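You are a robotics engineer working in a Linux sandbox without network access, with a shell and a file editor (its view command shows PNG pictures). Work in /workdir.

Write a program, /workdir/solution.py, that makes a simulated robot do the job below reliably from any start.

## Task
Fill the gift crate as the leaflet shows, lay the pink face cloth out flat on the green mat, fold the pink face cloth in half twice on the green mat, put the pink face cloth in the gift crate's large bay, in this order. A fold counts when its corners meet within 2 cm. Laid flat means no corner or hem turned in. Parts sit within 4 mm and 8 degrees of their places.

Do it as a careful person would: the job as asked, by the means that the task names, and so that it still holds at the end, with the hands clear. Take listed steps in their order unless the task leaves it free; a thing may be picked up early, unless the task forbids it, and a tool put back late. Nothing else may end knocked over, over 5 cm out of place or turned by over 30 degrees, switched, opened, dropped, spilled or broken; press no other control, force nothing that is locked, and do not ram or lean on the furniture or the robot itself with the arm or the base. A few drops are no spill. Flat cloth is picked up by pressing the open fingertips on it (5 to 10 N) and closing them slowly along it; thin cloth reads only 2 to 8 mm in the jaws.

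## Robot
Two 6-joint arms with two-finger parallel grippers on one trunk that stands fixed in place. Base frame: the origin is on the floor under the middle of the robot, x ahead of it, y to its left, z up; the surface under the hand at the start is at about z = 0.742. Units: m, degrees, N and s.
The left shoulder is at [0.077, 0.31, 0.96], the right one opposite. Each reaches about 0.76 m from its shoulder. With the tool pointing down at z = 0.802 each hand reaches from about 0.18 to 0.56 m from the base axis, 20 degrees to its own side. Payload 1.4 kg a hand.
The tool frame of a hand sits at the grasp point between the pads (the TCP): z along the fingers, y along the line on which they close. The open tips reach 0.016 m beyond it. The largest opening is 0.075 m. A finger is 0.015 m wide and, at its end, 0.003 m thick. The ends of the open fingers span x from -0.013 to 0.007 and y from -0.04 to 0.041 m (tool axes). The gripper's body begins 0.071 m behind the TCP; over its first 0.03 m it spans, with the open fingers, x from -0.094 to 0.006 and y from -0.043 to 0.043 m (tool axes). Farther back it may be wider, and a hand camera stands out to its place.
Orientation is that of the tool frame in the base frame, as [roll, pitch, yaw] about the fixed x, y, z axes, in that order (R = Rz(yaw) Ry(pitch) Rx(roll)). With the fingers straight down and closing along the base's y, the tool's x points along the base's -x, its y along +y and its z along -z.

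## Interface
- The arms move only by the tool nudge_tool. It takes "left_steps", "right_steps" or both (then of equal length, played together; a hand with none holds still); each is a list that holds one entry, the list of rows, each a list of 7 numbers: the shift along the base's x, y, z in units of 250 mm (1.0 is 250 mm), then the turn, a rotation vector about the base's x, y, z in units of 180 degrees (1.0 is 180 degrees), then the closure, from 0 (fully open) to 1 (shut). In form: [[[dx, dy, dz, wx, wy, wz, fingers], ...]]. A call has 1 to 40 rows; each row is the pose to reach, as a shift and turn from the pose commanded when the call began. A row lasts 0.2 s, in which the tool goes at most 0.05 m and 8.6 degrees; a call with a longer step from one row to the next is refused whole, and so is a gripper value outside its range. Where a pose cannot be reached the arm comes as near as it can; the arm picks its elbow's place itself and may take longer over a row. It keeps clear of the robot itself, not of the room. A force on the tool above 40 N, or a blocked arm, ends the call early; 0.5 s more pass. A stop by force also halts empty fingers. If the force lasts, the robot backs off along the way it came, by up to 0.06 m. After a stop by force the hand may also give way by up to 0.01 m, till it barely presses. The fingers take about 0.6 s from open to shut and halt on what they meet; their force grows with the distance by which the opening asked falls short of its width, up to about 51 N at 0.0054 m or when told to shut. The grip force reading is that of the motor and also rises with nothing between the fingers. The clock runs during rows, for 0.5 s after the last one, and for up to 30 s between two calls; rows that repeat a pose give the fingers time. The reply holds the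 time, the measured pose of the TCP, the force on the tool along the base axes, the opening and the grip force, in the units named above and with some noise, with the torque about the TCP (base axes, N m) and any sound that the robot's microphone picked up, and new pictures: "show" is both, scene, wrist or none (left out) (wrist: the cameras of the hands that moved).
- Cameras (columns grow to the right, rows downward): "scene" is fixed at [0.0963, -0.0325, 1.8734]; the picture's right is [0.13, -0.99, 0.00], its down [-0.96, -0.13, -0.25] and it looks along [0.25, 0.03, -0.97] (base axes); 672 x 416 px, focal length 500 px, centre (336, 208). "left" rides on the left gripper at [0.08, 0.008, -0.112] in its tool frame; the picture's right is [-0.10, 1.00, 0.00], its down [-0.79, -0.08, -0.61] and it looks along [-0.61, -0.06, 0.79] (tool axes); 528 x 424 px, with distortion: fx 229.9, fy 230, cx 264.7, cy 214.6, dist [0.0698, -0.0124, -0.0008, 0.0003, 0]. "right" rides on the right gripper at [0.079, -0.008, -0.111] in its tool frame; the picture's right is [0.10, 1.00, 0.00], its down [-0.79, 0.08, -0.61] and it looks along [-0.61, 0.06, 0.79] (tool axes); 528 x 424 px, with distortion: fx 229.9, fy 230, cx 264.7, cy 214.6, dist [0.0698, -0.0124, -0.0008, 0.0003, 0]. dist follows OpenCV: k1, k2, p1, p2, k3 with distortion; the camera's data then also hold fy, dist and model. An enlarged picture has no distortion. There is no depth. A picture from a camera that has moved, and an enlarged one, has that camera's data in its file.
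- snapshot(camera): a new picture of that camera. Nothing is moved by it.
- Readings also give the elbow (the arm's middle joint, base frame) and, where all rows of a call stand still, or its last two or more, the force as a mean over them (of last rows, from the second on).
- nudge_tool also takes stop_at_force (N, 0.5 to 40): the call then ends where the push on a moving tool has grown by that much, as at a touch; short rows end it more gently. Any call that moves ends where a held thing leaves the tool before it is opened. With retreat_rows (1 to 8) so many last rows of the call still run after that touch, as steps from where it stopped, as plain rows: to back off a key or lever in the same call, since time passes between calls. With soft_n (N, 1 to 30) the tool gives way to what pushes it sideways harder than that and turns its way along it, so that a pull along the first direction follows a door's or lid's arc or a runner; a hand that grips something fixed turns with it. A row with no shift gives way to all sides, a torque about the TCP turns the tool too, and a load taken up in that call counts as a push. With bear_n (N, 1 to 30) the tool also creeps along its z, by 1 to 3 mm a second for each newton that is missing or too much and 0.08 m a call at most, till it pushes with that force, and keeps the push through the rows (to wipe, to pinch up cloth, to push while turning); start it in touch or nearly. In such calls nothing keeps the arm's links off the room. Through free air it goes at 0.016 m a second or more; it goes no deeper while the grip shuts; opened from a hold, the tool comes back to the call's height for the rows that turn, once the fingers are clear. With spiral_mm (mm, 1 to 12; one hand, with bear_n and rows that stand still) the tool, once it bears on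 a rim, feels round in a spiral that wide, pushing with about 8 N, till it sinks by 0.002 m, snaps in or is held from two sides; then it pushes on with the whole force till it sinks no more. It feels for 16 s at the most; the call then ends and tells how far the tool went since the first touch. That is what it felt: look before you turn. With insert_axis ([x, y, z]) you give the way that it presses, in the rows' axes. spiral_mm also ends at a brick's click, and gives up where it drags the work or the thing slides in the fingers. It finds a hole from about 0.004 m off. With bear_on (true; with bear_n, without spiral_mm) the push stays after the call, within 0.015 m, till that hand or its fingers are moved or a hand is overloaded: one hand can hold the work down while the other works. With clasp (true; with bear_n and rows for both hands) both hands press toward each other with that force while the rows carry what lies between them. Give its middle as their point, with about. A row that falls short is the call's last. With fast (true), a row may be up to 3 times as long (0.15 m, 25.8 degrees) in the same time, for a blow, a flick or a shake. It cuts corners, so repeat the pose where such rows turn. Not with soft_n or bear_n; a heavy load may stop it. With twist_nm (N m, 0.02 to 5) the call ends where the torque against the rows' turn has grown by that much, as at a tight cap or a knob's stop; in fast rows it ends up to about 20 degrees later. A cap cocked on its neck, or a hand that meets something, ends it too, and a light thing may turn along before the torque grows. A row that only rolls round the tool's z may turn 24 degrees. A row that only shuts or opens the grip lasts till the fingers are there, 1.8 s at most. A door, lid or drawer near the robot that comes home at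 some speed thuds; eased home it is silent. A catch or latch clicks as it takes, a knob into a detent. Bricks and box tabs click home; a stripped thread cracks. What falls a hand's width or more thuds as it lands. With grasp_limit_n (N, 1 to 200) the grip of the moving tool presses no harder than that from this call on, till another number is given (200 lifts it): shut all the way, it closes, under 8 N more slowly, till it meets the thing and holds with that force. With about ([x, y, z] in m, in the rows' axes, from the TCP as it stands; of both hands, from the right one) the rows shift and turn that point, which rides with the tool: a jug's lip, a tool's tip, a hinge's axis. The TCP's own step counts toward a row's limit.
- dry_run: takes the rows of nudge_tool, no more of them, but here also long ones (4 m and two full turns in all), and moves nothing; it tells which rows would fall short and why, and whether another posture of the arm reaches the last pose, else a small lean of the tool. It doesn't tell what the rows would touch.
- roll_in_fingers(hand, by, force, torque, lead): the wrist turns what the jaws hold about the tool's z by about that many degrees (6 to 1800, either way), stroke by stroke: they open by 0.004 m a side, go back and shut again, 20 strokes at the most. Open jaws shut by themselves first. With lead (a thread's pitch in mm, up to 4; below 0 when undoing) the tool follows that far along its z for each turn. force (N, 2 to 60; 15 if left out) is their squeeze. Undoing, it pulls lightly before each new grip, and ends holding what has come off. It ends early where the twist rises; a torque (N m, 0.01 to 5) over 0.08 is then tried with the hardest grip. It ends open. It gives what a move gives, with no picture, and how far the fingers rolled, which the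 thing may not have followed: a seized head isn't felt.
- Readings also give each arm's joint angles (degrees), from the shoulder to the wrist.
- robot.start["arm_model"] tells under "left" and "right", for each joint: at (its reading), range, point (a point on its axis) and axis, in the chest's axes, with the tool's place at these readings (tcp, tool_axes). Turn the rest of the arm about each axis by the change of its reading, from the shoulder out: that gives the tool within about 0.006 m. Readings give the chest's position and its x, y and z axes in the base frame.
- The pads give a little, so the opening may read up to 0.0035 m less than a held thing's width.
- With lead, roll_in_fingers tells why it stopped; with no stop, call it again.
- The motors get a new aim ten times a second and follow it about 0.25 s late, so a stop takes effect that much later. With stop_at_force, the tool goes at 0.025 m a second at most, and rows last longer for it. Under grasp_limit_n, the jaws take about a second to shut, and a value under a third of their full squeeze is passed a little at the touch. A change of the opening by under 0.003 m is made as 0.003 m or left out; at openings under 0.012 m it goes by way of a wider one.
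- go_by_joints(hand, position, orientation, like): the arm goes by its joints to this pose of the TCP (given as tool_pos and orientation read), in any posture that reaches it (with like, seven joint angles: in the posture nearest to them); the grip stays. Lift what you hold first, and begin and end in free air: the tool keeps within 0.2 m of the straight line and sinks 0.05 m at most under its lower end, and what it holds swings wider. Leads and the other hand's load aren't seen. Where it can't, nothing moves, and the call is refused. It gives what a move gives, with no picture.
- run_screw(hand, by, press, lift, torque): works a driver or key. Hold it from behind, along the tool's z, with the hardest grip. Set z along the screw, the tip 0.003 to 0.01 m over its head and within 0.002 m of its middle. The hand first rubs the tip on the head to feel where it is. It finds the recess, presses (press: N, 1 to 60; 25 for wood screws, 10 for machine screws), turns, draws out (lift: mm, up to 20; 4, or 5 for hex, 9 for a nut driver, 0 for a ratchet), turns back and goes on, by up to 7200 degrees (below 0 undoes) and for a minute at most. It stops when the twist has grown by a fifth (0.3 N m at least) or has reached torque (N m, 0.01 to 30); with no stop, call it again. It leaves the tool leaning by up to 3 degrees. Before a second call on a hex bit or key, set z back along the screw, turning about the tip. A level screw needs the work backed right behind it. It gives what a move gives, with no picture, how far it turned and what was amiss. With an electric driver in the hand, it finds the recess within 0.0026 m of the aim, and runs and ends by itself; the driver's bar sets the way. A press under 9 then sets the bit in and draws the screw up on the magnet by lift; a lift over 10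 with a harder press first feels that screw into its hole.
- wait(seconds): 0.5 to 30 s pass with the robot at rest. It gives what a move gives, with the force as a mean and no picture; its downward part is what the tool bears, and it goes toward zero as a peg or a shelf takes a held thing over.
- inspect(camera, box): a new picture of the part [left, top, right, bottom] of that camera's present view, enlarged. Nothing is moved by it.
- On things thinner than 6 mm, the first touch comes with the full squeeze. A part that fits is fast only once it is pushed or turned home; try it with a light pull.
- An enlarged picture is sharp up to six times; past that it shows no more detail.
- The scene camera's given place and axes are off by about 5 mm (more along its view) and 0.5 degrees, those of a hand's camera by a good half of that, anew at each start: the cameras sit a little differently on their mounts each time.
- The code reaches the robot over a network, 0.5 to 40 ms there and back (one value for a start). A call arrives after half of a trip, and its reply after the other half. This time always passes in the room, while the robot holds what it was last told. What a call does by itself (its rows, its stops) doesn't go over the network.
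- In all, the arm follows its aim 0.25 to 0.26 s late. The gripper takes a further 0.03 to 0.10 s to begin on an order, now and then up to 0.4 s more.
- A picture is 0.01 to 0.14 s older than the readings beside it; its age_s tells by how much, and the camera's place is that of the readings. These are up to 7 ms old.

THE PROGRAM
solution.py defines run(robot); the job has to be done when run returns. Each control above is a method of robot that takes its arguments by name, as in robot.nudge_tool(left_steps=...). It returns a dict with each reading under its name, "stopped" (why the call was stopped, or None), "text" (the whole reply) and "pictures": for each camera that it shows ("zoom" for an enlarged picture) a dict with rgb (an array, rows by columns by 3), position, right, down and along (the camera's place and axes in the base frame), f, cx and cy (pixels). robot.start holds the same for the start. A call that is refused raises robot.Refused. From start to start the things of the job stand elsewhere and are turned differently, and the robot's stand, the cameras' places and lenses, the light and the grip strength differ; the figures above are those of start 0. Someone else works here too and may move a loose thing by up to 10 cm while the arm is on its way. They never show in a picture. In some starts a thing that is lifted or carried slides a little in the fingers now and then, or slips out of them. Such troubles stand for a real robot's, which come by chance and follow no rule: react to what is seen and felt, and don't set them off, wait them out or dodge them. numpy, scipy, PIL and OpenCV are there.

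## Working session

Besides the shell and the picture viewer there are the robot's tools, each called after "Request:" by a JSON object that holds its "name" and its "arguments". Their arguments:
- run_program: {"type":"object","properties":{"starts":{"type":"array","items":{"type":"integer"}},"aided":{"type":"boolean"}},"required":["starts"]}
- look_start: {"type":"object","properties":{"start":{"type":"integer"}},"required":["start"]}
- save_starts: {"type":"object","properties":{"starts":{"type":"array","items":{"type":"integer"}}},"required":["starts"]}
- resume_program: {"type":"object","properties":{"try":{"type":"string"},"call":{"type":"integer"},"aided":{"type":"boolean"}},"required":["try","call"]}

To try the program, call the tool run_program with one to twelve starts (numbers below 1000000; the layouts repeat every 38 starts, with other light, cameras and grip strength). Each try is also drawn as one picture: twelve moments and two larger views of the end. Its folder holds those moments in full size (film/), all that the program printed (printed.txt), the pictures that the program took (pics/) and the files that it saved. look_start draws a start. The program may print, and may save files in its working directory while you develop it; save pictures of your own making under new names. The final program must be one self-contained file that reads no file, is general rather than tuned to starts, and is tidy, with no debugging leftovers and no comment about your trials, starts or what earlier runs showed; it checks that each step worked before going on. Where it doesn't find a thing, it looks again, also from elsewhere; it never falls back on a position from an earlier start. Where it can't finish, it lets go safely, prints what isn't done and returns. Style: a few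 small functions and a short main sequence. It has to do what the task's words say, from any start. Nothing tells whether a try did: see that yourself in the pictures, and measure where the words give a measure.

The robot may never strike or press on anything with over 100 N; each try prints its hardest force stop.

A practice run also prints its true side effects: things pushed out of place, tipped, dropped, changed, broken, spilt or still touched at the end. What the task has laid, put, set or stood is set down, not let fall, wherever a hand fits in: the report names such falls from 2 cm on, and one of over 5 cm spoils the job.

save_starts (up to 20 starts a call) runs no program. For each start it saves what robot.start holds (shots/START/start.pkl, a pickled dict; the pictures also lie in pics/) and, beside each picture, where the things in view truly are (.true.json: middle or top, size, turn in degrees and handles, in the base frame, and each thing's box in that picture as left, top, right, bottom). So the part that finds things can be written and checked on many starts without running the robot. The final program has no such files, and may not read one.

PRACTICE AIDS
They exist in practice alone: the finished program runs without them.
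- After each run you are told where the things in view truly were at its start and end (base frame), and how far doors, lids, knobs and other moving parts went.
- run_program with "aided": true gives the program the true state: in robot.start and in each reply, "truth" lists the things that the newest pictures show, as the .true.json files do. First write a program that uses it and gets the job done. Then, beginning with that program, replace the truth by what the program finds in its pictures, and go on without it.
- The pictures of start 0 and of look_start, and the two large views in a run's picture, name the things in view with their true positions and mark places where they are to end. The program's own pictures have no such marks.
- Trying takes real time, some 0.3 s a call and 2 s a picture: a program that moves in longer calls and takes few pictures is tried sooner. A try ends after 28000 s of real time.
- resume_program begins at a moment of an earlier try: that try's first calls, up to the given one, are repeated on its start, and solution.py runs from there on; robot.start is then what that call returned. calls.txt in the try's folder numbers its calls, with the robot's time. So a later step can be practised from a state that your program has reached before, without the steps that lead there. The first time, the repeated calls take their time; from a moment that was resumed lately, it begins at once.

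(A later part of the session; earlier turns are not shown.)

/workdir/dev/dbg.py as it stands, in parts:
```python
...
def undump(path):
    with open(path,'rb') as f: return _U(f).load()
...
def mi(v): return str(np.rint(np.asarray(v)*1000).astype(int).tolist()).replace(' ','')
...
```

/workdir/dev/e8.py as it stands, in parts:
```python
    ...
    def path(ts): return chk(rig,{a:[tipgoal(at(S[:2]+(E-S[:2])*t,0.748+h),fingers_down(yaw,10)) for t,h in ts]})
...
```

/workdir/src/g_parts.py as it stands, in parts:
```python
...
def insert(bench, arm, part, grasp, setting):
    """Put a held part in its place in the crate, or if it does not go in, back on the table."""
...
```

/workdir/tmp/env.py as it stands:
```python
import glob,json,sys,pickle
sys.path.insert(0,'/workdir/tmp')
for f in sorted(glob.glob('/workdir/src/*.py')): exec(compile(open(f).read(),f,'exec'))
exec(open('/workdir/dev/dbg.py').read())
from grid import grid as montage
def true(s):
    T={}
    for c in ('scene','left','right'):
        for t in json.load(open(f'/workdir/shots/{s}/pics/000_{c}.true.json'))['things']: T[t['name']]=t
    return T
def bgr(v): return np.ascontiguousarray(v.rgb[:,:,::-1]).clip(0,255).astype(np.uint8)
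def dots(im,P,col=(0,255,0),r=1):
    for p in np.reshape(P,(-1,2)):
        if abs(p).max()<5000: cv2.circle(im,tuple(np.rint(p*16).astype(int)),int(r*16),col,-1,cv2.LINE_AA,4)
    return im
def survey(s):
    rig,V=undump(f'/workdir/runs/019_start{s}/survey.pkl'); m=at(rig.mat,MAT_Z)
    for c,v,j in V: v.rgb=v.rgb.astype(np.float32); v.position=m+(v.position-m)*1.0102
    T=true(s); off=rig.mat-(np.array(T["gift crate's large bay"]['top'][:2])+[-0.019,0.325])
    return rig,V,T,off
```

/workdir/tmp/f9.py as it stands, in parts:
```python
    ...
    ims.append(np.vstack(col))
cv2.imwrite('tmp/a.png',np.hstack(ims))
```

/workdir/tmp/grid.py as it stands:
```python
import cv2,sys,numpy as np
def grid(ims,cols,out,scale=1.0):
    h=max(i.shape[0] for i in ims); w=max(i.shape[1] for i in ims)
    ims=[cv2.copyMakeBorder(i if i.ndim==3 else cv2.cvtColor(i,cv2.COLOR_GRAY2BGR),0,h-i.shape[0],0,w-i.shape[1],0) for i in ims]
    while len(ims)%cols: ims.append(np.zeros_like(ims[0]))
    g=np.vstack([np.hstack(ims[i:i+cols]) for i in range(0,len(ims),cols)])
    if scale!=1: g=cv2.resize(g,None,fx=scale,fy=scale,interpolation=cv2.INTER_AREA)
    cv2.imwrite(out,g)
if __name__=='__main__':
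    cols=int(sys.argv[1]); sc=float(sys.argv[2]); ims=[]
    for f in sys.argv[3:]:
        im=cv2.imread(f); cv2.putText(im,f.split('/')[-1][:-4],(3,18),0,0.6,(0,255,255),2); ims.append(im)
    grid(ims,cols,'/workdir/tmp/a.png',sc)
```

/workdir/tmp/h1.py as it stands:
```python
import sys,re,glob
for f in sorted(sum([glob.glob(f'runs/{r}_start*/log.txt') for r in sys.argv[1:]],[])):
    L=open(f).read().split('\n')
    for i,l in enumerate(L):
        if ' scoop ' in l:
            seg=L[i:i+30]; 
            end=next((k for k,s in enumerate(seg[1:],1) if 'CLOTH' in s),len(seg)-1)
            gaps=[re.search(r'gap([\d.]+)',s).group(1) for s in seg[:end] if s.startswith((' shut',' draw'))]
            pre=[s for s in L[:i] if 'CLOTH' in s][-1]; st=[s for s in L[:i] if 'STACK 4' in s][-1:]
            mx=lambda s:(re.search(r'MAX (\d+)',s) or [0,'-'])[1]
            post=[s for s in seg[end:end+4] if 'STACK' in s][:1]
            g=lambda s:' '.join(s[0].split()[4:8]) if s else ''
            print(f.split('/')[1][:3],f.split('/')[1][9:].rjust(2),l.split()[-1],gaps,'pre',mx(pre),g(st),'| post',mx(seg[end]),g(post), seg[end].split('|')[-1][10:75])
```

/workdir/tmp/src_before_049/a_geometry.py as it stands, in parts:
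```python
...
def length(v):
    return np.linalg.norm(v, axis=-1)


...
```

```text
truly, parts that move: brown soap box left side turns from 90 (shut) to 0 (open) degrees: 0 at the start, 0 to 0 on the way, 0 at the end; brown soap box left back ear turns from 90 (shut) to 0 (open) degrees: 0 at the start, 0 to 0 on the way, 0 at the end; brown soap box left lid wing turns from 90 (shut) to 0 (open) degrees: 0 at the start, 0 to 0 on the way, 0 at the end; brown soap box lid turns from 90 (shut) to 0 (open) degrees: 0 at the start, 0 to 0 on the way, 0 at the end; brown soap box left front ear turns from 90 (shut) to 0 (open) degrees: 0 at the start, 0 to 0 on the way, 0 at the end; brown soap box back wall turns from 90 (shut) to 0 (open) degrees: -0 at the start, -0 to -0 on the way, -0 at the end; brown soap box right side turns from 90 (shut) to 0 (open) degrees: 0 at the start, 0 to 0 on the way, 0 at the end; brown soap box inner wall turns from 90 (shut) to 0 (open) degrees: 0 at the start, 0 to 0 on the way, 0 at the end
clock 1233

start 52: the program ran to its end; ended at 768 s after 481 calls; force stops 0; side effects: none; picture: runs/049_start52/film.png
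truly, at the start (base frame, m): soap dish middle [0.356, 0.192, 0.753], turned -3.0 degrees; round soap middle [0.636, 0.268, 0.752], turned -169.0 degrees; bath oil vial middle [0.466, 0.24, 0.776], turned -80.0 degrees; salt jar middle [0.329, 0.283, 0.773], turned -90.0 degrees; pink face cloth middle [0.448, 0.005, 0.763], its own corners [[0.437, 0.08, 0.748], [0.395, -0.017, 0.745], [0.501, -0.124, 0.745], [0.498, 0.094, 0.747]], 34% lying open; green mat top [0.433, -0.025, 0.742], turned 90.0 degrees; gift crate's large bay top [0.452, -0.35, 0.745], turned 90.0 degrees; yellow cap middle [0.312, 0.441, 0.753], turned -90.0 degrees; pink cap middle [0.312, 0.4, 0.753], turned -90.0 degrees; green cap middle [0.353, 0.441, 0.753], turned -90.0 degrees; yellow cap middle [0.353, 0.4, 0.753], turned -90.0 degrees; green cap middle [0.312, 0.359, 0.753], turned -90.0 degrees; cap tray middle [0.353, 0.4, 0.744], turned -90.0 degrees; yellow cap middle [0.353, 0.359, 0.753], turned -90.0 degrees; pink cap middle [0.394, 0.441, 0.753], turned -90.0 degrees; green cap middle [0.394, 0.4, 0.753], turned -90.0 degrees
truly, at the end (base frame, m): soap dish middle [0.314, -0.302, 0.769], turned 90.0 degrees; round soap middle [0.314, -0.304, 0.793], turned 55.0 degrees; bath oil vial middle [0.312, -0.369, 0.794], turned 117.0 degrees; salt jar middle [0.313, -0.416, 0.791], turned -177.0 degrees; pink face cloth middle [0.453, -0.355, 0.757], its own corners [[0.387, -0.41, 0.769], [0.384, -0.409, 0.748], [0.386, -0.416, 0.752], [0.392, -0.423, 0.758]], 26% lying open; green mat top [0.433, -0.025, 0.742], turned 90.0 degrees; gift crate's large bay top [0.452, -0.35, 0.745], turned 90.0 degrees; yellow cap middle [0.312, 0.441, 0.753], turned -90.0 degrees; lavender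 soap middle [0.368, -0.545, 0.752], turned -86.0 degrees; green cap middle [0.353, 0.441, 0.753], turned -90.0 degrees; pink cap middle [0.312, 0.4, 0.753], turned -90.0 degrees; brown soap box left front ear middle [0.321, -0.659, 0.741], turned to 0.0 degrees (shut 90.0, open 0.0); yellow cap middle [0.353, 0.4, 0.753], turned -90.0 degrees; pink cap middle [0.394, 0.441, 0.753], turned -90.0 degrees; green cap middle [0.312, 0.359, 0.753], turned -90.0 degrees; cap tray middle [0.353, 0.4, 0.744], turned -90.0 degrees
truly, parts that move: brown soap box left front ear turns from 90 (shut) to 0 (open) degrees: 0 at the start, 0 to 0 on the way, 0 at the end; brown soap box left side turns from 90 (shut) to 0 (open) degrees: 0 at the start, 0 to 0 on the way, 0 at the end; brown soap box inner wall turns from 90 (shut) to 0 (open) degrees: 0 at the start, 0 to 0 on the way, 0 at the end; brown soap box wall top turns from 90 (shut) to 0 (open) degrees: 0 at the start, 0 to 0 on the way, 0 at the end; brown soap box front wall turns from 90 (shut) to 0 (open) degrees: -0 at the start, -0 to -0 on the way, -0 at the end; brown soap box left back ear turns from 90 (shut) to 0 (open) degrees: 0 at the start, 0 to 0 on the way, 0 at the end
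clock 768

start 54: the program ran to its end; ended at 747 s after 491 calls; force stops 0; side effects: none; picture: runs/049_start54/film.png
truly, at the start (base frame, m): soap dish middle [0.254, 0.334, 0.751], turned 3.0 degrees; round soap middle [0.373, 0.334, 0.752], turned -107.0 degrees; bath oil vial middle [0.565, 0.344, 0.776], turned 11.0 degrees; salt jar middle [0.471, 0.368, 0.773], turned -70.0 degrees; pink face cloth middle [0.437, 0.151, 0.764], its own corners [[0.44, 0.222, 0.745], [0.384, 0.139, 0.745], [0.474, 0.022, 0.745], [0.506, 0.226, 0.747]], 33% lying open; green mat top [0.383, 0.075, 0.742], turned 90.0 degrees; gift crate's large bay top [0.402, -0.25, 0.745], turned 90.0 degrees; yellow cap middle [0.261, 0.542, 0.753], turned -90.0 degrees; green cap middle [0.303, 0.542, 0.753], turned -90.0 degrees; pink cap middle [0.261, 0.5, 0.753], turned -90.0 degrees; pink cap middle [0.344, 0.542, 0.753], turned -90.0 degrees; yellow cap middle [0.303, 0.5, 0.753], turned -90.0 degrees; green cap middle [0.344, 0.5, 0.753], turned -90.0 degrees; cap tray middle [0.303, 0.5, 0.744], turned -90.0 degrees; green cap middle [0.261, 0.459, 0.753], turned -90.0 degrees; yellow cap middle [0.303, 0.459, 0.753], turned -90.0 degrees
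truly, at the end (base frame, m): soap dish middle [0.262, -0.204, 0.769], turned -90.0 degrees; round soap middle [0.262, -0.204, 0.793], turned -49.0 degrees; bath oil vial middle [0.262, -0.269, 0.794], turned -64.0 degrees; salt jar middle [0.263, -0.317, 0.791], turned 81.0 degrees; pink face cloth middle [0.396, -0.253, 0.757], its own corners [[0.337, -0.313, 0.766], [0.331, -0.307, 0.748], [0.33, -0.32, 0.751], [0.338, -0.322, 0.761]], 26% lying open; green mat top [0.383, 0.075, 0.742], turned 90.0 degrees; gift crate's large bay top [0.402, -0.25, 0.745], turned 90.0 degrees; yellow cap middle [0.261, 0.542, 0.753], turned -90.0 degrees; pink cap middle [0.261, 0.5, 0.753], turned -90.0 degrees; green cap middle [0.303, 0.542, 0.753], turned -90.0 degrees; brown soap box left front ear middle [0.272, -0.559, 0.741], turned to 0.0 degrees (shut 90.0, open 0.0); green cap middle [0.261, 0.459, 0.753], turned -90.0 degrees; yellow cap middle [0.303, 0.5, 0.753], turned -90.0 degrees; yellow cap middle [0.303, 0.459, 0.753], turned -90.0 degrees; cap tray middle [0.303, 0.5, 0.744], turned -90.0 degrees; lavender soap middle [0.318, -0.445, 0.752], turned -86.0 degrees
truly, parts that move: brown soap box left front ear turns from 90 (shut) to 0 (open) degrees: 0 at the start, 0 to 0 on the way, 0 at the end; brown soap box inner wall turns from 90 (shut) to 0 (open) degrees: 0 at the start, 0 to 0 on the way, 0 at the end; brown soap box wall top turns from 90 (shut) to 0 (open) degrees: 0 at the start, 0 to 0 on the way, 0 at the end; brown soap box front wall turns from 90 (shut) to 0 (open) degrees: -0 at the start, -0 to -0 on the way, -0 at the end; brown soap box left side turns from 90 (shut) to 0 (open) degrees: 0 at the start, 0 to 0 on the way, 0 at the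 end; brown soap box left lid wing turns from 90 (shut) to 0 (open) degrees: 0 at the start, 0 to 0 on the way, 0 at the end; brown soap box lid turns from 90 (shut) to 0 (open) degrees: 0 at the start, 0 to 0 on the way, 0 at the end; brown soap box left back ear turns from 90 (shut) to 0 (open) degrees: 0 at the start, 0 to 0 on the way, 0 at the end
clock 747

start 56: the program ran to its end; ended at 2065 s after 1130 calls; force stops 0; side effects: none; picture: runs/049_start56/film.png
truly, at the start (base frame, m): soap dish middle [0.285, 0.319, 0.753], turned -90.0 degrees; round soap middle [0.373, 0.355, 0.752], turned -11.0 degrees; bath oil vial middle [0.442, 0.358, 0.776], turned 106.0 degrees; salt jar middle [0.548, 0.42, 0.773], turned -90.0 degrees; pink face cloth middle [0.399, 0.1, 0.763], its own corners [[0.378, 0.166, 0.746], [0.356, 0.067, 0.745], [0.483, -0.007, 0.745], [0.445, 0.198, 0.746]], 34% lying open; green mat top [0.383, 0.075, 0.742], turned 90.0 degrees; gift crate's large bay top [0.402, -0.25, 0.745], turned 90.0 degrees; pink cap middle [0.261, 0.5, 0.753], turned -90.0 degrees; yellow cap middle [0.261, 0.542, 0.753], turned -90.0 degrees; green cap middle [0.261, 0.459, 0.753], turned -90.0 degrees; yellow cap middle [0.303, 0.5, 0.753], turned -90.0 degrees; green cap middle [0.303, 0.542, 0.753], turned -90.0 degrees; yellow cap middle [0.303, 0.459, 0.753], turned -90.0 degrees; cap tray middle [0.303, 0.5, 0.744], turned -90.0 degrees; green cap middle [0.344, 0.5, 0.753], turned -90.0 degrees; pink cap middle [0.344, 0.542, 0.753], turned -90.0 degrees
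truly, at the end (base frame, m): soap dish middle [0.264, -0.204, 0.769], turned -90.0 degrees; round soap middle [0.263, -0.205, 0.793], turned -27.0 degrees; bath oil vial middle [0.262, -0.27, 0.794], turned -78.0 degrees; salt jar middle [0.263, -0.317, 0.791], turned -132.0 degrees; pink face cloth middle [0.405, -0.248, 0.758], its own corners [[0.346, -0.318, 0.758], [0.35, -0.315, 0.773], [0.34, -0.308, 0.748], [0.353, -0.32, 0.751]], 26% lying open; green mat top [0.383, 0.075, 0.742], turned 90.0 degrees; gift crate's large bay top [0.402, -0.25, 0.745], turned 90.0 degrees; yellow cap middle [0.261, 0.542, 0.753], turned -90.0 degrees; pink cap middle [0.261, 0.5, 0.753], turned -90.0 degrees; brown soap box left front ear middle [0.272, -0.559, 0.741], turned to 0.0 degrees (shut 90.0, open 0.0); green cap middle [0.261, 0.459, 0.753], turned -90.0 degrees; green cap middle [0.303, 0.542, 0.753], turned -90.0 degrees; yellow cap middle [0.303, 0.5, 0.753], turned -90.0 degrees; yellow cap middle [0.303, 0.459, 0.753], turned -90.0 degrees; cap tray middle [0.303, 0.5, 0.744], turned -90.0 degrees; pink cap middle [0.344, 0.542, 0.753], turned -90.0 degrees
truly, parts that move: brown soap box left side turns from 90 (shut) to 0 (open) degrees: 0 at the start, 0 to 0 on the way, 0 at the end; brown soap box left front ear turns from 90 (shut) to 0 (open) degrees: 0 at the start, 0 to 0 on the way, 0 at the end; brown soap box inner wall turns from 90 (shut) to 0 (open) degrees: 0 at the start, 0 to 0 on the way, 0 at the end; brown soap box wall top turns from 90 (shut) to 0 (open) degrees: 0 at the start, 0 to 0 on the way, 0 at the end; brown soap box front wall turns from 90 (shut) to 0 (open) degrees: -0 at the start, -0 to -0 on the way, -0 at the end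; brown soap box left back ear turns from 90 (shut) to 0 (open) degrees: 0 at the start, 0 to 0 on the way, 0 at the end; brown soap box back wall turns from 90 (shut) to 0 (open) degrees: -0 at the start, -0 to -0 on the way, -0 at the end; brown soap box left lid wing turns from 90 (shut) to 0 (open) degrees: 0 at the start, 0 to 0 on the way, 0 at the end
clock 2065

start 58: the program ran to its end; ended at 765 s after 500 calls; force stops 0; side effects: none; picture: runs/049_start58/film.png
truly, at the start (base frame, m): soap dish middle [0.332, 0.189, 0.751], turned -79.0 degrees; round soap middle [0.437, 0.189, 0.752], turned -175.0 degrees; bath oil vial middle [0.592, 0.229, 0.776], turned 95.0 degrees; salt jar middle [0.545, 0.151, 0.773], turned 49.0 degrees; pink face cloth middle [0.429, -0.063, 0.762], its own corners [[0.452, 0.008, 0.748], [0.375, -0.048, 0.745], [0.429, -0.206, 0.745], [0.511, -0.005, 0.746]], 34% lying open; green mat top [0.433, -0.075, 0.742], turned 90.0 degrees; gift crate's large bay top [0.452, -0.4, 0.745], turned 90.0 degrees; yellow cap middle [0.312, 0.391, 0.753], turned -90.0 degrees; green cap middle [0.353, 0.391, 0.753], turned -90.0 degrees; pink cap middle [0.312, 0.35, 0.753], turned -90.0 degrees; yellow cap middle [0.353, 0.35, 0.753], turned -90.0 degrees; pink cap middle [0.394, 0.391, 0.753], turned -90.0 degrees; green cap middle [0.312, 0.309, 0.753], turned -90.0 degrees; cap tray middle [0.353, 0.35, 0.744], turned -90.0 degrees; green cap middle [0.394, 0.35, 0.753], turned -90.0 degrees; yellow cap middle [0.353, 0.309, 0.753], turned -90.0 degrees
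truly, at the end (base frame, m): soap dish middle [0.313, -0.352, 0.769], turned 90.0 degrees; round soap middle [0.313, -0.353, 0.793], turned 65.0 degrees; bath oil vial middle [0.312, -0.42, 0.794], turned -83.0 degrees; salt jar middle [0.312, -0.467, 0.791], turned -70.0 degrees; pink face cloth middle [0.455, -0.403, 0.758], its own corners [[0.394, -0.467, 0.767], [0.389, -0.46, 0.748], [0.399, -0.472, 0.751], [0.392, -0.468, 0.758]], 27% lying open; green mat top [0.433, -0.075, 0.742], turned 90.0 degrees; gift crate's large bay top [0.452, -0.4, 0.745], turned 90.0 degrees; lavender soap middle [0.368, -0.595, 0.752], turned -86.0 degrees; yellow cap middle [0.312, 0.391, 0.753], turned -90.0 degrees; green cap middle [0.353, 0.391, 0.753], turned -90.0 degrees; brown soap box left front ear middle [0.321, -0.709, 0.741], turned to 0.0 degrees (shut 90.0, open 0.0); pink cap middle [0.312, 0.35, 0.753], turned -90.0 degrees; yellow cap middle [0.353, 0.35, 0.753], turned -90.0 degrees; pink cap middle [0.394, 0.391, 0.753], turned -90.0 degrees; mint lip balm middle [0.372, 0.704, 0.776], turned -40.0 degrees; gift crate middle [0.408, -0.4, 0.756], turned -90.0 degrees
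truly, parts that move: brown soap box left front ear turns from 90 (shut) to 0 (open) degrees: 0 at the start, 0 to 0 on the way, 0 at the end; brown soap box left side turns from 90 (shut) to 0 (open) degrees: 0 at the start, 0 to 0 on the way, 0 at the end; brown soap box inner wall turns from 90 (shut) to 0 (open) degrees: 0 at the start, 0 to 0 on the way, 0 at the end; brown soap box left back ear turns from 90 (shut) to 0 (open) degrees: 0 at the start, 0 to 0 on the way, 0 at the end; brown soap box wall top turns from 90 (shut) to 0 (open) degrees: 0 at the start, 0 to 0 on the way, 0 at the end; brown soap box front wall turns from 90 (shut) to 0 (open) degrees: -0 at the start, -0 to -0 on the way, -0 at the end
clock 765

start 51: the program ran to its end; ended at 757 s after 505 calls; force stops 0; side effects: none; picture: runs/049_start51/film.png
truly, at the start (base frame, m): soap dish middle [0.196, 0.313, 0.753], turned 130.0 degrees; round soap middle [0.33, 0.342, 0.752], turned 73.0 degrees; bath oil vial middle [0.426, 0.309, 0.776], turned 99.0 degrees; salt jar middle [0.512, 0.381, 0.773], turned 44.0 degrees; pink face cloth middle [0.343, 0.135, 0.763], its own corners [[0.346, 0.21, 0.751], [0.288, 0.128, 0.745], [0.366, 0.0, 0.745], [0.409, 0.211, 0.747]], 34% lying open; green mat top [0.333, 0.075, 0.742], turned 90.0 degrees; gift crate's large bay top [0.352, -0.25, 0.745], turned 90.0 degrees; gift crate middle [0.308, -0.25, 0.756], turned -90.0 degrees; pink cap middle [0.294, 0.459, 0.753], turned -90.0 degrees; display sign middle [0.408, 0.5, 0.78], turned -90.0 degrees; green cap middle [0.294, 0.5, 0.753], turned -90.0 degrees; sign rest middle [0.408, 0.5, 0.749], turned -90.0 degrees; cap tray middle [0.253, 0.5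, 0.744], turned -90.0 degrees; pink cap middle [0.294, 0.542, 0.753], turned -90.0 degrees; gift leaflet middle [0.679, 0.042, 0.873], turned -90.0 degrees
truly, at the end (base frame, m): soap dish middle [0.246, -0.206, 0.769], turned -90.0 degrees; round soap middle [0.244, -0.207, 0.793], turned 72.0 degrees; bath oil vial middle [0.244, -0.271, 0.794], turned -115.0 degrees; salt jar middle [0.244, -0.319, 0.791], turned 13.0 degrees; pink face cloth middle [0.382, -0.254, 0.757], its own corners [[0.318, -0.308, 0.771], [0.314, -0.31, 0.748], [0.317, -0.314, 0.753], [0.32, -0.322, 0.759]], 26% lying open; green mat top [0.333, 0.075, 0.742], turned 90.0 degrees; gift crate's large bay top [0.383, -0.253, 0.745], turned 90.0 degrees; pink cap middle [0.294, 0.542, 0.753], turned -90.0 degrees; green cap middle [0.294, 0.5, 0.753], turned -90.0 degrees; cap tray middle [0.253, 0.5, 0.744], turned -90.0 degrees; brown soap box left front ear middle [0.222, -0.559, 0.741], turned to 0.0 degrees (shut 90.0, open 0.0); pink cap middle [0.294, 0.459, 0.753], turned -90.0 degrees; lavender soap middle [0.268, -0.445, 0.752], turned -86.0 degrees; brown soap box left side middle [0.317, -0.559, 0.741], turned to 0.0 degrees (shut 90.0, open 0.0); display sign middle [0.408, 0.5, 0.78], turned -90.0 degrees; brown soap box front wall middle [0.223, -0.67, 0.741], turned to -0.0 degrees (shut 90.0, open 0.0)
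truly, parts that move: brown soap box left front ear turns from 90 (shut) to 0 (open) degrees: 0 at the start, 0 to 0 on the way, 0 at the end; brown soap box left side turns from 90 (shut) to 0 (open) degrees: 0 at the start, 0 to 0 on the way, 0 at the end; brown soap box front wall turns from 90 (shut) to 0 (open) degrees: -0 at the start, -0 to -0 on the way, -0 at the end; brown soap box wall top turns from 90 (shut) to 0 (open) degrees: 0 at the start, 0 to 0 on the way, 0 at the end; brown soap box inner wall turns from 90 (shut) to 0 (open) degrees: 0 at the start, 0 to 0 on the way, 0 at the end; brown soap box right front ear turns from 90 (shut) to 0 (open) degrees: 0 at the start, 0 to 0 on the way, 0 at the end; brown soap box right side turns from 90 (shut) to 0 (open) degrees: 0 at the start, 0 to 0 on the way, 0 at the end; brown soap box left back ear turns from 90 (shut) to 0 (open) degrees: 0 at the start, 0 to 0 on the way, 0 at the end
clock 757
```

```bash
cd /workdir; python3 tmp/h1.py 049 | cut -c1-120; for s in 45 47 65 51 56 58; do ls runs/049_start$s/s*_*.png | tail -1; done; ls runs/049_start45 | grep -v '^v' | tr '\n' ' '
```

```text
049 36 30 ['11.2', '10.8', '10.6'] pre 11 spread 12 true 11 | post 18 spread 17 true 18  top 0.779 30[4,-15] 21[8,-5] 01
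049 37 30 ['11.9', '10.7', '10.4'] pre 10 spread 12 true 10 | post 11 spread 13 true 11  top 0.778 30[4,-5] 21[4,-9] 01[
049 42 30 ['11.2', '10.6', '10.6'] pre 17 spread 16 true 17 | post 17 spread 18 true 17  top 0.776 30[2,-15] 21[1,-9] 01
049 45 30 ['12.0', '11.5', '11.5'] pre 12 spread 13 true 12 | post 20 spread 14 true 20  top 0.782 30[-2,-7] 21[-13,-15]
049 47 30 ['10.7', '10.4', '10.4'] pre 20 spread 12 true 20 | post 15 spread 18 true 15  top 0.776 30[-5,-13] 21[7,-10] 
049 51 30 ['10.7', '10.4', '10.2'] pre 13 spread 17 true 13 | post 14 spread 18 true 14  top 0.776 30[2,-14] 21[3,-4] 01
049 52 30 ['10.9', '10.6', '10.2'] pre 11 spread 11 true 11 | post 16 spread 15 true 16  top 0.774 30[5,-13] 21[2,-7] 01
049 54 30 ['11.2', '10.9', '10.9'] pre 16 spread 16 true 16 | post 17 spread 15 true 17  top 0.773 30[1,-9] 21[-1,-13] 0
049 56 30 ['10.9', '10.5', '10.5'] pre 12 spread 13 true 12 | post 18 spread 16 true 18  top 0.783 30[7,-2] 21[-10,7] 01
049 58 30 ['11.1', '10.5', '10.5'] pre 10 spread 15 true 10 | post 16 spread 18 true 16  top 0.774 30[-2,-1] 21[10,-12] 
049 65 30 ['10.9', '10.5', '10.1'] pre 12 spread 11 true 12 | post 17 spread 16 true 17  top 0.778 30[7,-15] 21[3,-9] 01
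049 73 30 ['10.7', '10.4', '10.1'] pre 12 spread 14 true 12 | post 16 spread 17 true 16  top 0.775 30[1,-16] 21[2,-4] 01
runs/049_start45/s09_open.png
runs/049_start47/s08_open.png
runs/049_start65/s08_open.png
runs/049_start51/s08_open.png
runs/049_start56/s33_open.png
runs/049_start58/s08_open.png
c307.pkl c307.png c342.pkl c342.png c376.pkl c376.png c414.pkl c414.png c466.pkl c466.png c515.pkl c515.png calls.txt f119.jpg f119.pkl film film.png k424.pkl k435.pkl k476.pkl k525.pkl log.txt pics printed.txt s01_open.png s02_open.png s03_fold1.png s04_open.png s05_fold2.png s06_open.png s07_hang.png s08_bay.png s09_open.png solution.py st307.pkl st342.pkl st376.pkl st435.pkl st476.pkl st525.pkl 
```

View /workdir/runs/049_start45/film.png

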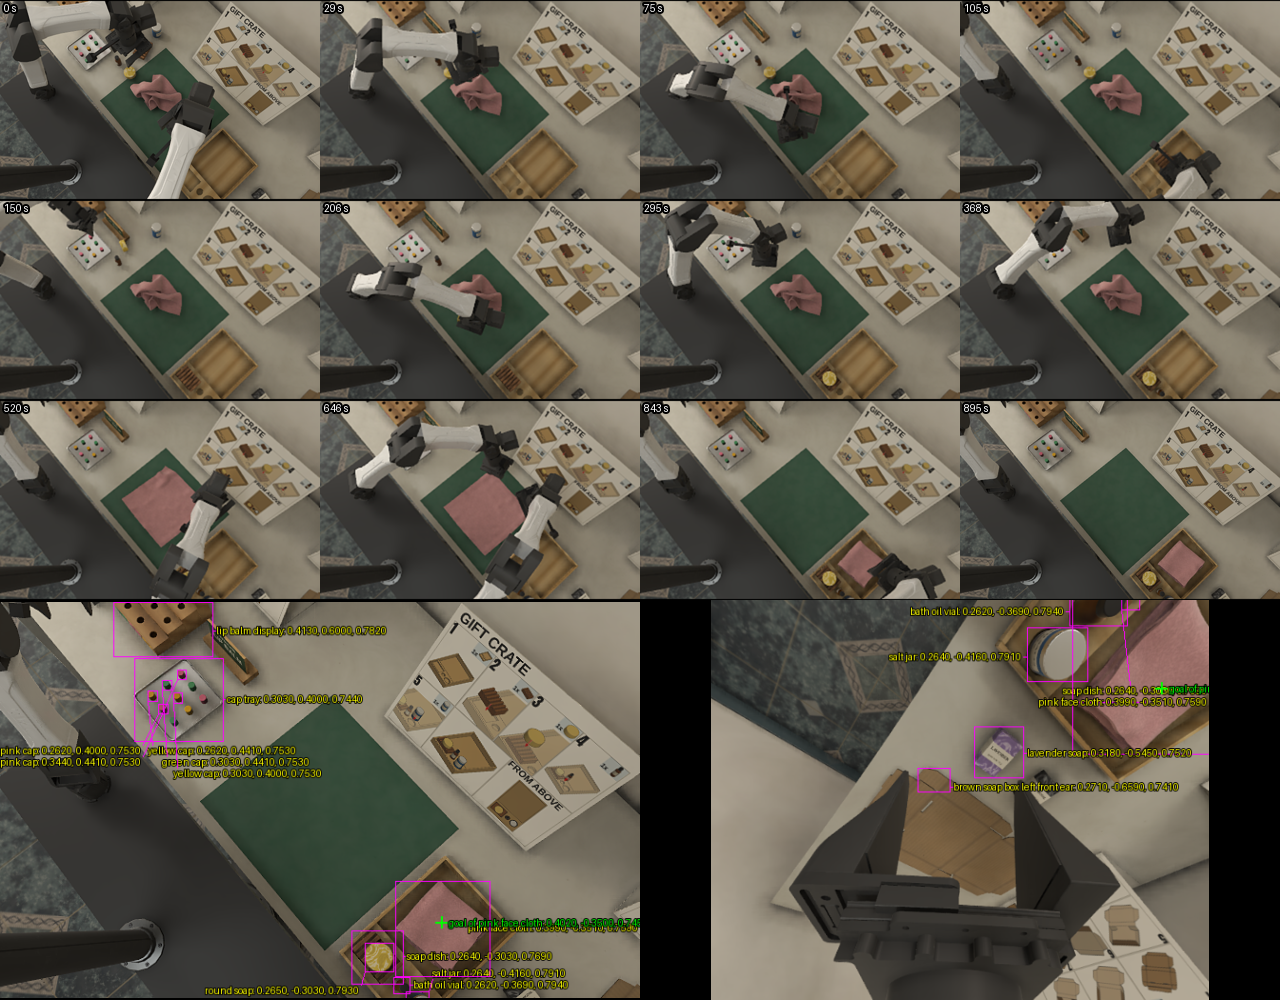

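```bash
cd /workdir && sed -n 80,140p dev/dbg.py | cut -c1-260; cat > tmp/h3.py <<'E'
import sys,glob; sys.path.insert(0,'tmp')
from env import *
ims=[]
for r in sys.argv[1:]:
    f=sorted(glob.glob(f'runs/{r}/k*.pkl'),key=lambda p:int(p.split('/k')[1][:-4]))[-1]
    d=undump(f); vs=[x for x in d if isinstance(x,list) and x and isinstance(x[0],View)][0]
    for v in vs: ims.append(cv2.resize(np.uint8(v.rgb[:,:,::-1]),(400,320)))
    cv2.putText(ims[-1],r,(5,20),0,0.6,(0,255,255),2)
n=4; ims+= [0*ims[0]]*(-len(ims)%n)
cv2.imwrite('tmp/a.png',np.vstack([np.hstack(ims[i:i+n]) for i in range(0,len(ims),n)]))
E
python3 tmp/h3.py 049_start{45,47,51,65,56,36}
```

```text
    if t['lies_open']>0.7: return 'd '+mi(d[np.triu_indices(4,1)])
    return f"30{mi(c[3]-c[0])} 21{mi(c[2]-c[1])} 01{mi(c[0]-c[1])} 32{mi(c[3]-c[2])} c1{mi(c[1])}"+(f' MAX {d.max()*1000:.0f}' if d.max()<0.1 else '')
def tune(name,*values):
    v=values[int.from_bytes(os.urandom(2),'big')%len(values)]; log('TUNE',name,v); return v
def cloth_only(robot):
    rig=Rig(Spy(robot)); find_mat(rig); rig.look('scene'); bench=Bench(rig)
    bench.crate=Crate(at(rig.on_mat(-0.025,-0.325),RIM_Z),spin(rig.mat_yaw))
    for p in bench.parts: p.position=bench.crate.place(p.place); bench.seated.append(p)
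    return rig,bench
def guarded(main):
    def run(robot):
        try: main(robot)
        except Exception as e:
            import traceback; log(traceback.format_exc()); print('EXC',repr(e)[:200],[f'{f.name}:{f.lineno}' for f in traceback.extract_tb(e.__traceback__)[1:]])
    return run
def true_c(rig): return np.array(rig.robot.T['pink face cloth']['own_corners'])+np.r_[true_off(rig),0]
def note_stack(rig,stack,found,layers,place,views):
    out=f'{rig.robot.n:3d} STACK {layers} {stack.outward:.0f} spread {stack.spread*1000:.0f}'
    if 'pink face cloth' in rig.robot.T:
        c=true_c(rig); m=c[np.argsort(length(c[:,:2]-place))[:layers]]; m=m[np.argsort(m[:,2])]
        if layers==4: m=np.array([m[0],m[1],*sorted(m[2:],key=lambda p:p[1])])
        out+=f' true {length(m[:,None,:2]-m[:,:2]).max()*1000:.0f} bot {mi(found[0]-m[0,:2])} top {mi(found[1]-m[-1,:2])}'
        dump((place,stack.outward,layers,rig.off_mat(place),[replace(v,rgb=v.rgb.astype(np.uint8)) for v in views],m),f'k{rig.robot.n:03d}.pkl')
    log(out)
def note_slide(rig,arm,stack,slid):
    out=f' slid {arm.name[0]} {mi(slid)}'
    if 'pink face cloth' in rig.robot.T:
        c=true_c(rig); m=c[np.argsort(length(c[:,:2]-stack.middle))[:len(stack.corners)]]; out+=f' true {mi(m[:,:2].mean(0)-stack.middle)}'
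    log(out)
def note_plan(bench,part,plan):
    g,s=plan.goal,plan.setting
    note(bench.rig,f'PLAN {part.name} {plan.score*1000:.1f} '+(g and f'{plan.arm.name} yaw {bearing(np.cross(g.turn[:,1],UP)):.0f} lean {np.degrees(np.arcsin(-g.turn[2,0])):.0f} roll {np.degrees(g.turn[2,1]):.0f} gap {g.opening*1000:.0f} to {mi(s.place)} yaw {
def note_found(rig,part,place,views,near):
    r=rig.robot; t=r.T.get(part.name); out=f'{r.n:3d} {r.clock:5.0f} FOUND {part.name} spot {mi(place)}'
    if part.position is not None: out+=f' at {mi(part.middle)} tilt {np.degrees(np.arccos(part.axes[2,2])):.0f} to {bearing(part.axes[:,2]):.0f}'
    if t: out+=f" | true {mi(np.array(t['centre'])+np.r_[true_off(rig),0])} tilt {t['tilt']}"
    log(out); u8=lambda V:[replace(v,rgb=v.rgb.astype(np.uint8)) for v in V]
    dump((replace(part),place,u8(views),u8(near),t,t and true_off(rig)),f'f{r.n:03d}.pkl'); ims=[]
    for v in near:
        im=np.ascontiguousarray(v.rgb[:,:,::-1]).astype(np.uint8)
        if part.position is not None:
            for p in v.project(part.outline(v)[::2,0]):
                if abs(p).max()<5000: cv2.circle(im,tuple(np.rint(p*16).astype(int)),24,(0,255,0),-1,cv2.LINE_AA,4)
        ims.append(cv2.resize(im,(260,260),interpolation=cv2.INTER_AREA))
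    if ims: cv2.imwrite(f'f{r.n:03d}.jpg',np.hstack(ims))
def note_stage(bench,cloth,done):
    save_state(bench.rig,f'st{bench.rig.robot.n}',replace_maps(bench),cloth); log('STAGE',done)
def replace_maps(bench):
    import copy; b=copy.copy(bench); b.maps=[]; return b
```

View /workdir/tmp/a.png

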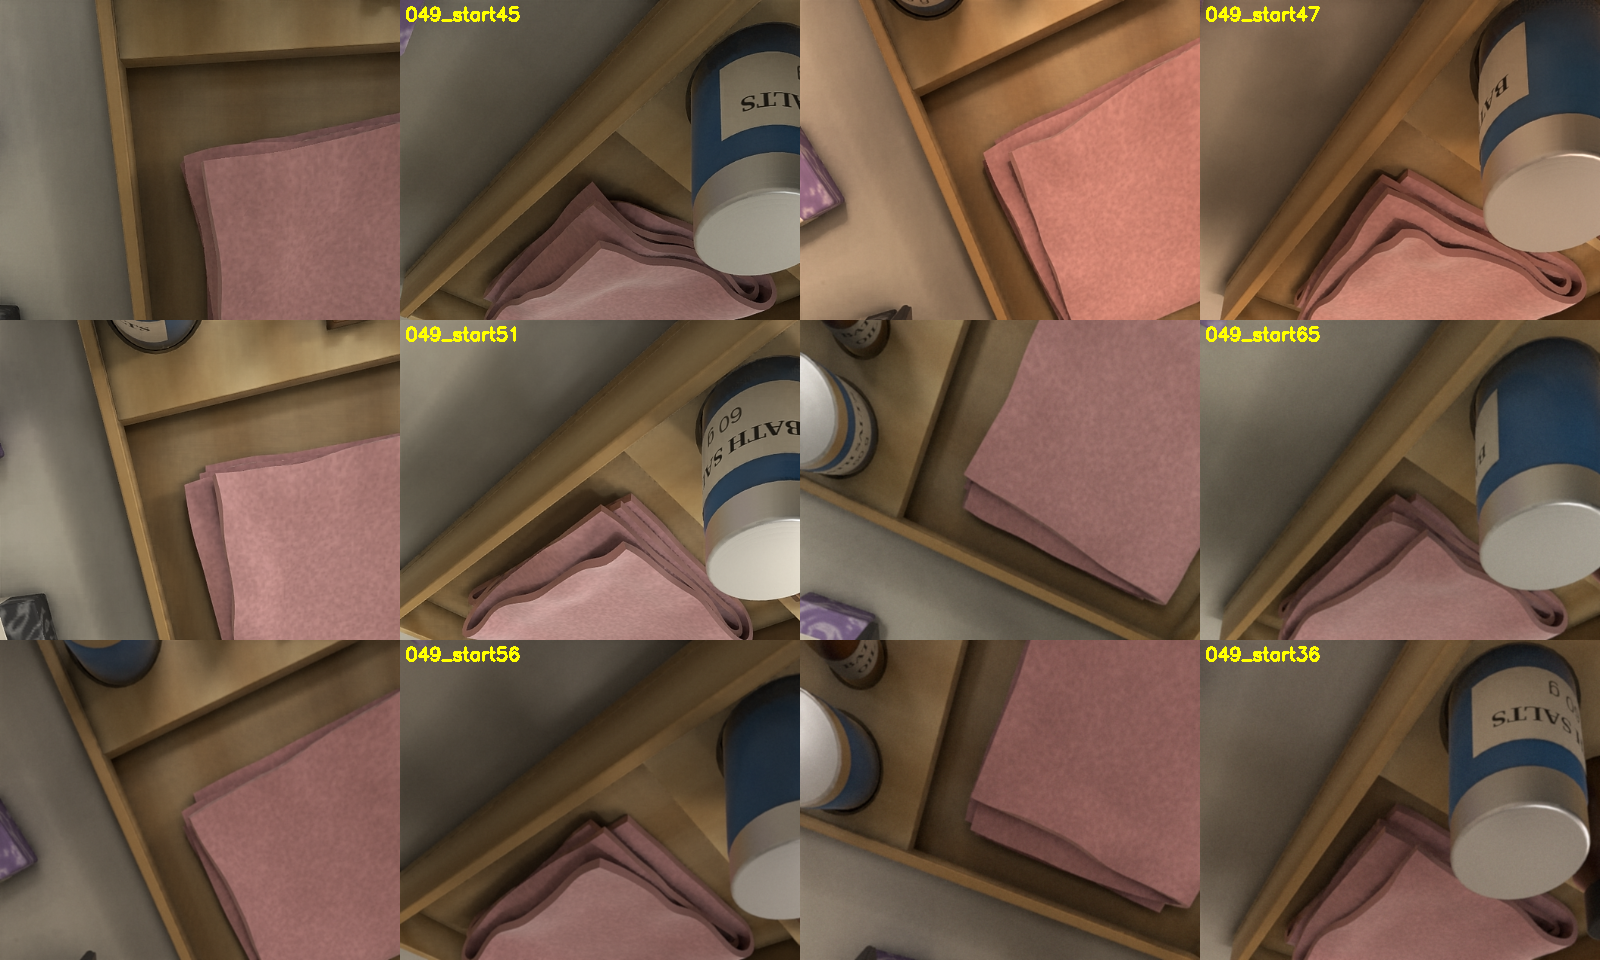

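```bash
cd /workdir && cat dev/x9.py dev/lab.py | cut -c1-220; grep -h STATE runs/049_start{45,47,51,65,36,42}/log.txt | tr '\n' ' '; cat > tmp/h4.py <<'E'
import sys,glob; sys.path.insert(0,'tmp')
from env import *
for r in sorted(sum([glob.glob(f'runs/{r}_start*') for r in sys.argv[1:]],[])):
    out=[]
    for f in sorted(glob.glob(f'{r}/k*.pkl'),key=lambda p:int(p.split('/k')[1][:-4])):
        d=undump(f)
        if d[2]==4:
            m=d[-1]; out.append(('bay' if d[3]>0 else 'mat')+mi(m[:,2]-m[0,2])+' '+mi(length(m[:,None]-m).max()))
    print(r[5:],*out)
E
python3 tmp/h4.py 048 049
```

```text
def find_state(robot,files):
    f=files[min(files,key=lambda t:abs(t-robot.start['clock']))]; log('FROM',f); return load(robot,'/workdir/runs/'+f)
def peek(rig,tag,quiet=False):
    v=rig.picture('right',[134,10,394,270]); rig.nobs=getattr(rig,'nobs',0)+1
    cv2.imwrite(f'w{rig.nobs:02d}_{tag}.jpg',cv2.resize(v.rgb[:,:,::-1].astype(np.uint8),(300,300),interpolation=cv2.INTER_AREA))
    t=rig.robot.T.get('pink face cloth'); c=true_c(rig); d=length(c[:,None,:2]-c[None,:,:2])
    log(f" PEEK {tag:6s} c1{mi(c[1]-[0,0,MAT_Z])} 2{mi(c[2]-c[1])} 3{mi(c[3]-c[1])} 0{mi(c[0]-c[1])} top {t['top_z']} MAX {d.max()*1000:.0f} roll {np.degrees(np.arcsin(rig.pose(rig.right)[1][2,1])):.0f} gap {rig.right.ga
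    return c
def carry(bench,cloth,corner,outward,to,hang,aside=-0.02,depth=0.05,low=0.759,scoop=30,end=-0.015):
    rig,arm,crate=bench.rig,bench.rig.right,bench.crate; ahead=-crate.axes[:2,1]
    yaw,last_yaw=bearing(outward)+90,bearing(ahead)+90
    edge=corner+(0.065+aside)*heading(yaw); shift=0 if to=='bay' else 0.27
    spot=lambda y,z:crate.place(at(BAY+[aside-0.03*(to!='bay'),y+shift],z))
    log(f'CARRY {to} hang {hang} aside {aside} depth {depth} low {low} scoop {scoop}')
    if not pinch(rig,Still(cloth),{arm:edge_pinch(bench,arm,edge,outward,depth,depth+0.01,yaw,5,scoop)},depth+0.01,4,(0.0095,0.02)):
        log(' MISS'); return False
    peek(rig,'pinch'); start=tips_of(rig,arm)
    if to=='here': pass
    else:
        if hang is None:
            draw(bench,{arm:[(start+at(0.01*outward,0.02),yaw,5,0,dip(outward,scoop-10)),(spot(0.15,0.795),last_yaw,5,0,dip(ahead,scoop-25))]})
        else:
            draw(bench,{arm:[(start+0.04*UP,yaw,5,0,dip(outward,(2*scoop+hang)/3)),(start+at(-0.03*outward,0.125),yaw,5,0,dip(outward,hang)),(at(spot(0.15,0)[:2],0.9),last_yaw,5,0,dip(ahead,hang))]})
        peek(rig,'hang'); h=scoop-25 if hang is None else hang
        down=[(0.15,0.85,h)]*(hang is not None)+[(0.09,0.8,max(h,scoop-25)),(0.05,0.785,max(h,scoop-10)),(end+0.025,low+0.008,scoop),(end,low,scoop)]
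        down=[(spot(y,z),last_yaw,5,0,dip(ahead,r)) for y,z,r in down]
        draw(bench,{arm:down[:-2]}); peek(rig,'half')
        draw(bench,{arm:down[-2:]}); peek(rig,'laid')
    rig.play({arm:finger_rows(arm,ahead,depth+0.005,10,roll_of(rig.pose(arm)[1]))}); peek(rig,'open')
    rig.through({arm:[(arm.position+at(np.zeros(2),rise),arm.turn,arm.opening) for rise in (0.006,0.08)]},0.08)
    return True
def trials(bench,cloth,plan):
    rig=bench.rig; corners=cloth.frame(rig.mat_yaw); outward=unit(corners[:2].mean(0)-corners[2:].mean(0)); c=peek(rig,'first')
    for to,hang,kw in plan:
        corner=np.array([c[:,0].mean(),c[:,1].mean()-0.003])
        if carry(bench,cloth,corner,outward,to,hang,**kw) and to!='here': outward=-bench.crate.axes[:2,1]
        c=peek(rig,'end')
        if length(c[:,None,:2]-c[None,:,:2]).max()>0.03: return
STATES={271:'042_start5/st158.pkl',283:'042_start3/st157.pkl'}
def load(robot,path):
    rig,extra=undump(path); rig.robot=Spy(robot); rig.call('wait',seconds=0.5); return rig,extra
def obs(rig,tag,centre=None,arm=None,half=0.1):
    t=rig.robot.T.get('pink face cloth')
    if centre is None: centre=np.array(t['centre'][:2])+true_off(rig)
    P=block((2*half,2*half),MAT_Z,0.82,centre[:2]); rig.nobs=getattr(rig,'nobs',0)+1
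    v=rig.picture('scene',rig.box('scene',P)); cv2.imwrite(f'o{rig.nobs:02d}_{tag}.png',v.rgb[:,:,::-1].astype(np.uint8))
    if arm:
        v=rig.picture(arm.name,rig.frames[arm.name]); cv2.imwrite(f'w{rig.nobs:02d}_{tag}.png',v.rgb[:,:,::-1].astype(np.uint8))
    t=rig.robot.T.get('pink face cloth'); c=np.array(t['own_corners']); d=length(c[:,None,:2]-c[None,:,:2])
    log(f" {tag:8s} c1{mi(c[1]-[0,0,MAT_Z])} 2{mi(c[2]-c[1])} 3{mi(c[3]-c[1])} 0{mi(c[0]-c[1])} top {t['top_z']} MAX {d.max()*1000:.0f}")
    return c+np.r_[true_off(rig),0]
class Still:
    def __init__(s,cloth): s.outline=cloth.outline
    def has_moved(s,*a): return False
def show(run,scale=0.4,cols=6):
    pass
def obs1(rig,tag,centre,half=0.11,top=0.84):
    P=block((2*half,1.2*half),MAT_Z,top,centre[:2]); rig.nobs=getattr(rig,'nobs',0)+1
    v=rig.picture('scene',rig.box('scene',P)); cv2.imwrite(f'o{rig.nobs:02d}_{tag}.png',v.rgb[:,:,::-1].astype(np.uint8))
    t=rig.robot.T.get('pink face cloth'); c=np.array(t['own_corners'])+np.r_[true_off(rig),-MAT_Z]
    log(f" {tag:6s} c0{mi(c[0])} c1{mi(c[1])} 30{mi(c[3]-c[0])} 21{mi(c[2]-c[1])} L-c3{mi(tips_of(rig,rig.left)-MAT_Z*UP-c[3])} R-c2{mi(tips_of(rig,rig.right)-MAT_Z*UP-c[2])}")
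    return c
STATE st307 call 307 STATE st342 call 342 STATE st376 call 376 STATE st435 call 435 STATE st476 call 476 STATE st525 call 525 STATE st635 call 635 STATE st670 call 670 STATE st728 call 728 STATE st769 call 769 STATE st817 call 817 STATE st308 call 308 STATE st342 call 342 STATE st403 call 403 STATE st443 call 443 STATE st494 call 494 STATE st290 call 290 STATE st323 call 323 STATE st381 call 381 STATE st424 call 424 STATE st472 call 472 STATE st286 call 286 STATE st321 call 321 STATE st379 call 379 STATE st420 call 420 STATE st468 call 468 STATE st263 call 263 STATE st297 call 297 STATE st357 call 357 STATE st400 call 400 STATE st450 call 450 048_start24 mat[0,6,12,23] 24 bay[0,5,11,20] 20
048_start25 mat[0,8,17,19] 22 bay[0,4,10,18] 22
048_start26 mat[0,7,12,24] 28
048_start27
048_start28 mat[0,8,14,24] 25 bay[0,4,14,19] 21
048_start29 mat[0,6,18,25] 26 bay[0,4,13,20] 20
048_start30 mat[0,5,11,18] 19 bay[0,4,10,17] 17
048_start31 mat[0,6,13,23] 24 bay[0,3,10,20] 20
048_start32 mat[0,7,14,19] 25 mat[0,9,11,21] 24 mat[0,11,13,26] 31
048_start33 mat[0,9,20,26] 27 bay[0,4,12,22] 22
048_start34 mat[0,6,11,18] 19 bay[0,5,11,21] 22
048_start35 mat[0,6,12,17] 19 bay[0,0,6,15] 27
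049_start36 mat[0,6,12,19] 20 bay[0,5,11,16] 21
049_start37 mat[0,8,13,20] 21 bay[0,2,15,19] 20
049_start42 mat[0,10,14,19] 24 bay[0,3,11,19] 23
049_start45 mat[0,7,14,27] 29 bay[0,5,16,33] 36
049_start47 mat[0,7,13,29] 34 bay[0,4,12,26] 28
049_start51 mat[0,6,13,24] 25 bay[0,5,11,23] 23
049_start52 mat[0,6,16,22] 23 bay[0,4,10,21] 21
049_start54 mat[0,6,16,21] 23 bay[0,3,13,18] 21
049_start56 mat[0,10,19,29] 33 mat[0,10,14,20] 23 mat[0,8,13,27] 29 bay[0,3,10,25] 28
049_start58 mat[0,6,10,22] 23 bay[0,3,10,19] 21
049_start65 mat[0,6,18,20] 21 bay[0,4,14,18] 21
049_start73 mat[0,7,20,20] 22 bay[0,5,14,18] 19
```

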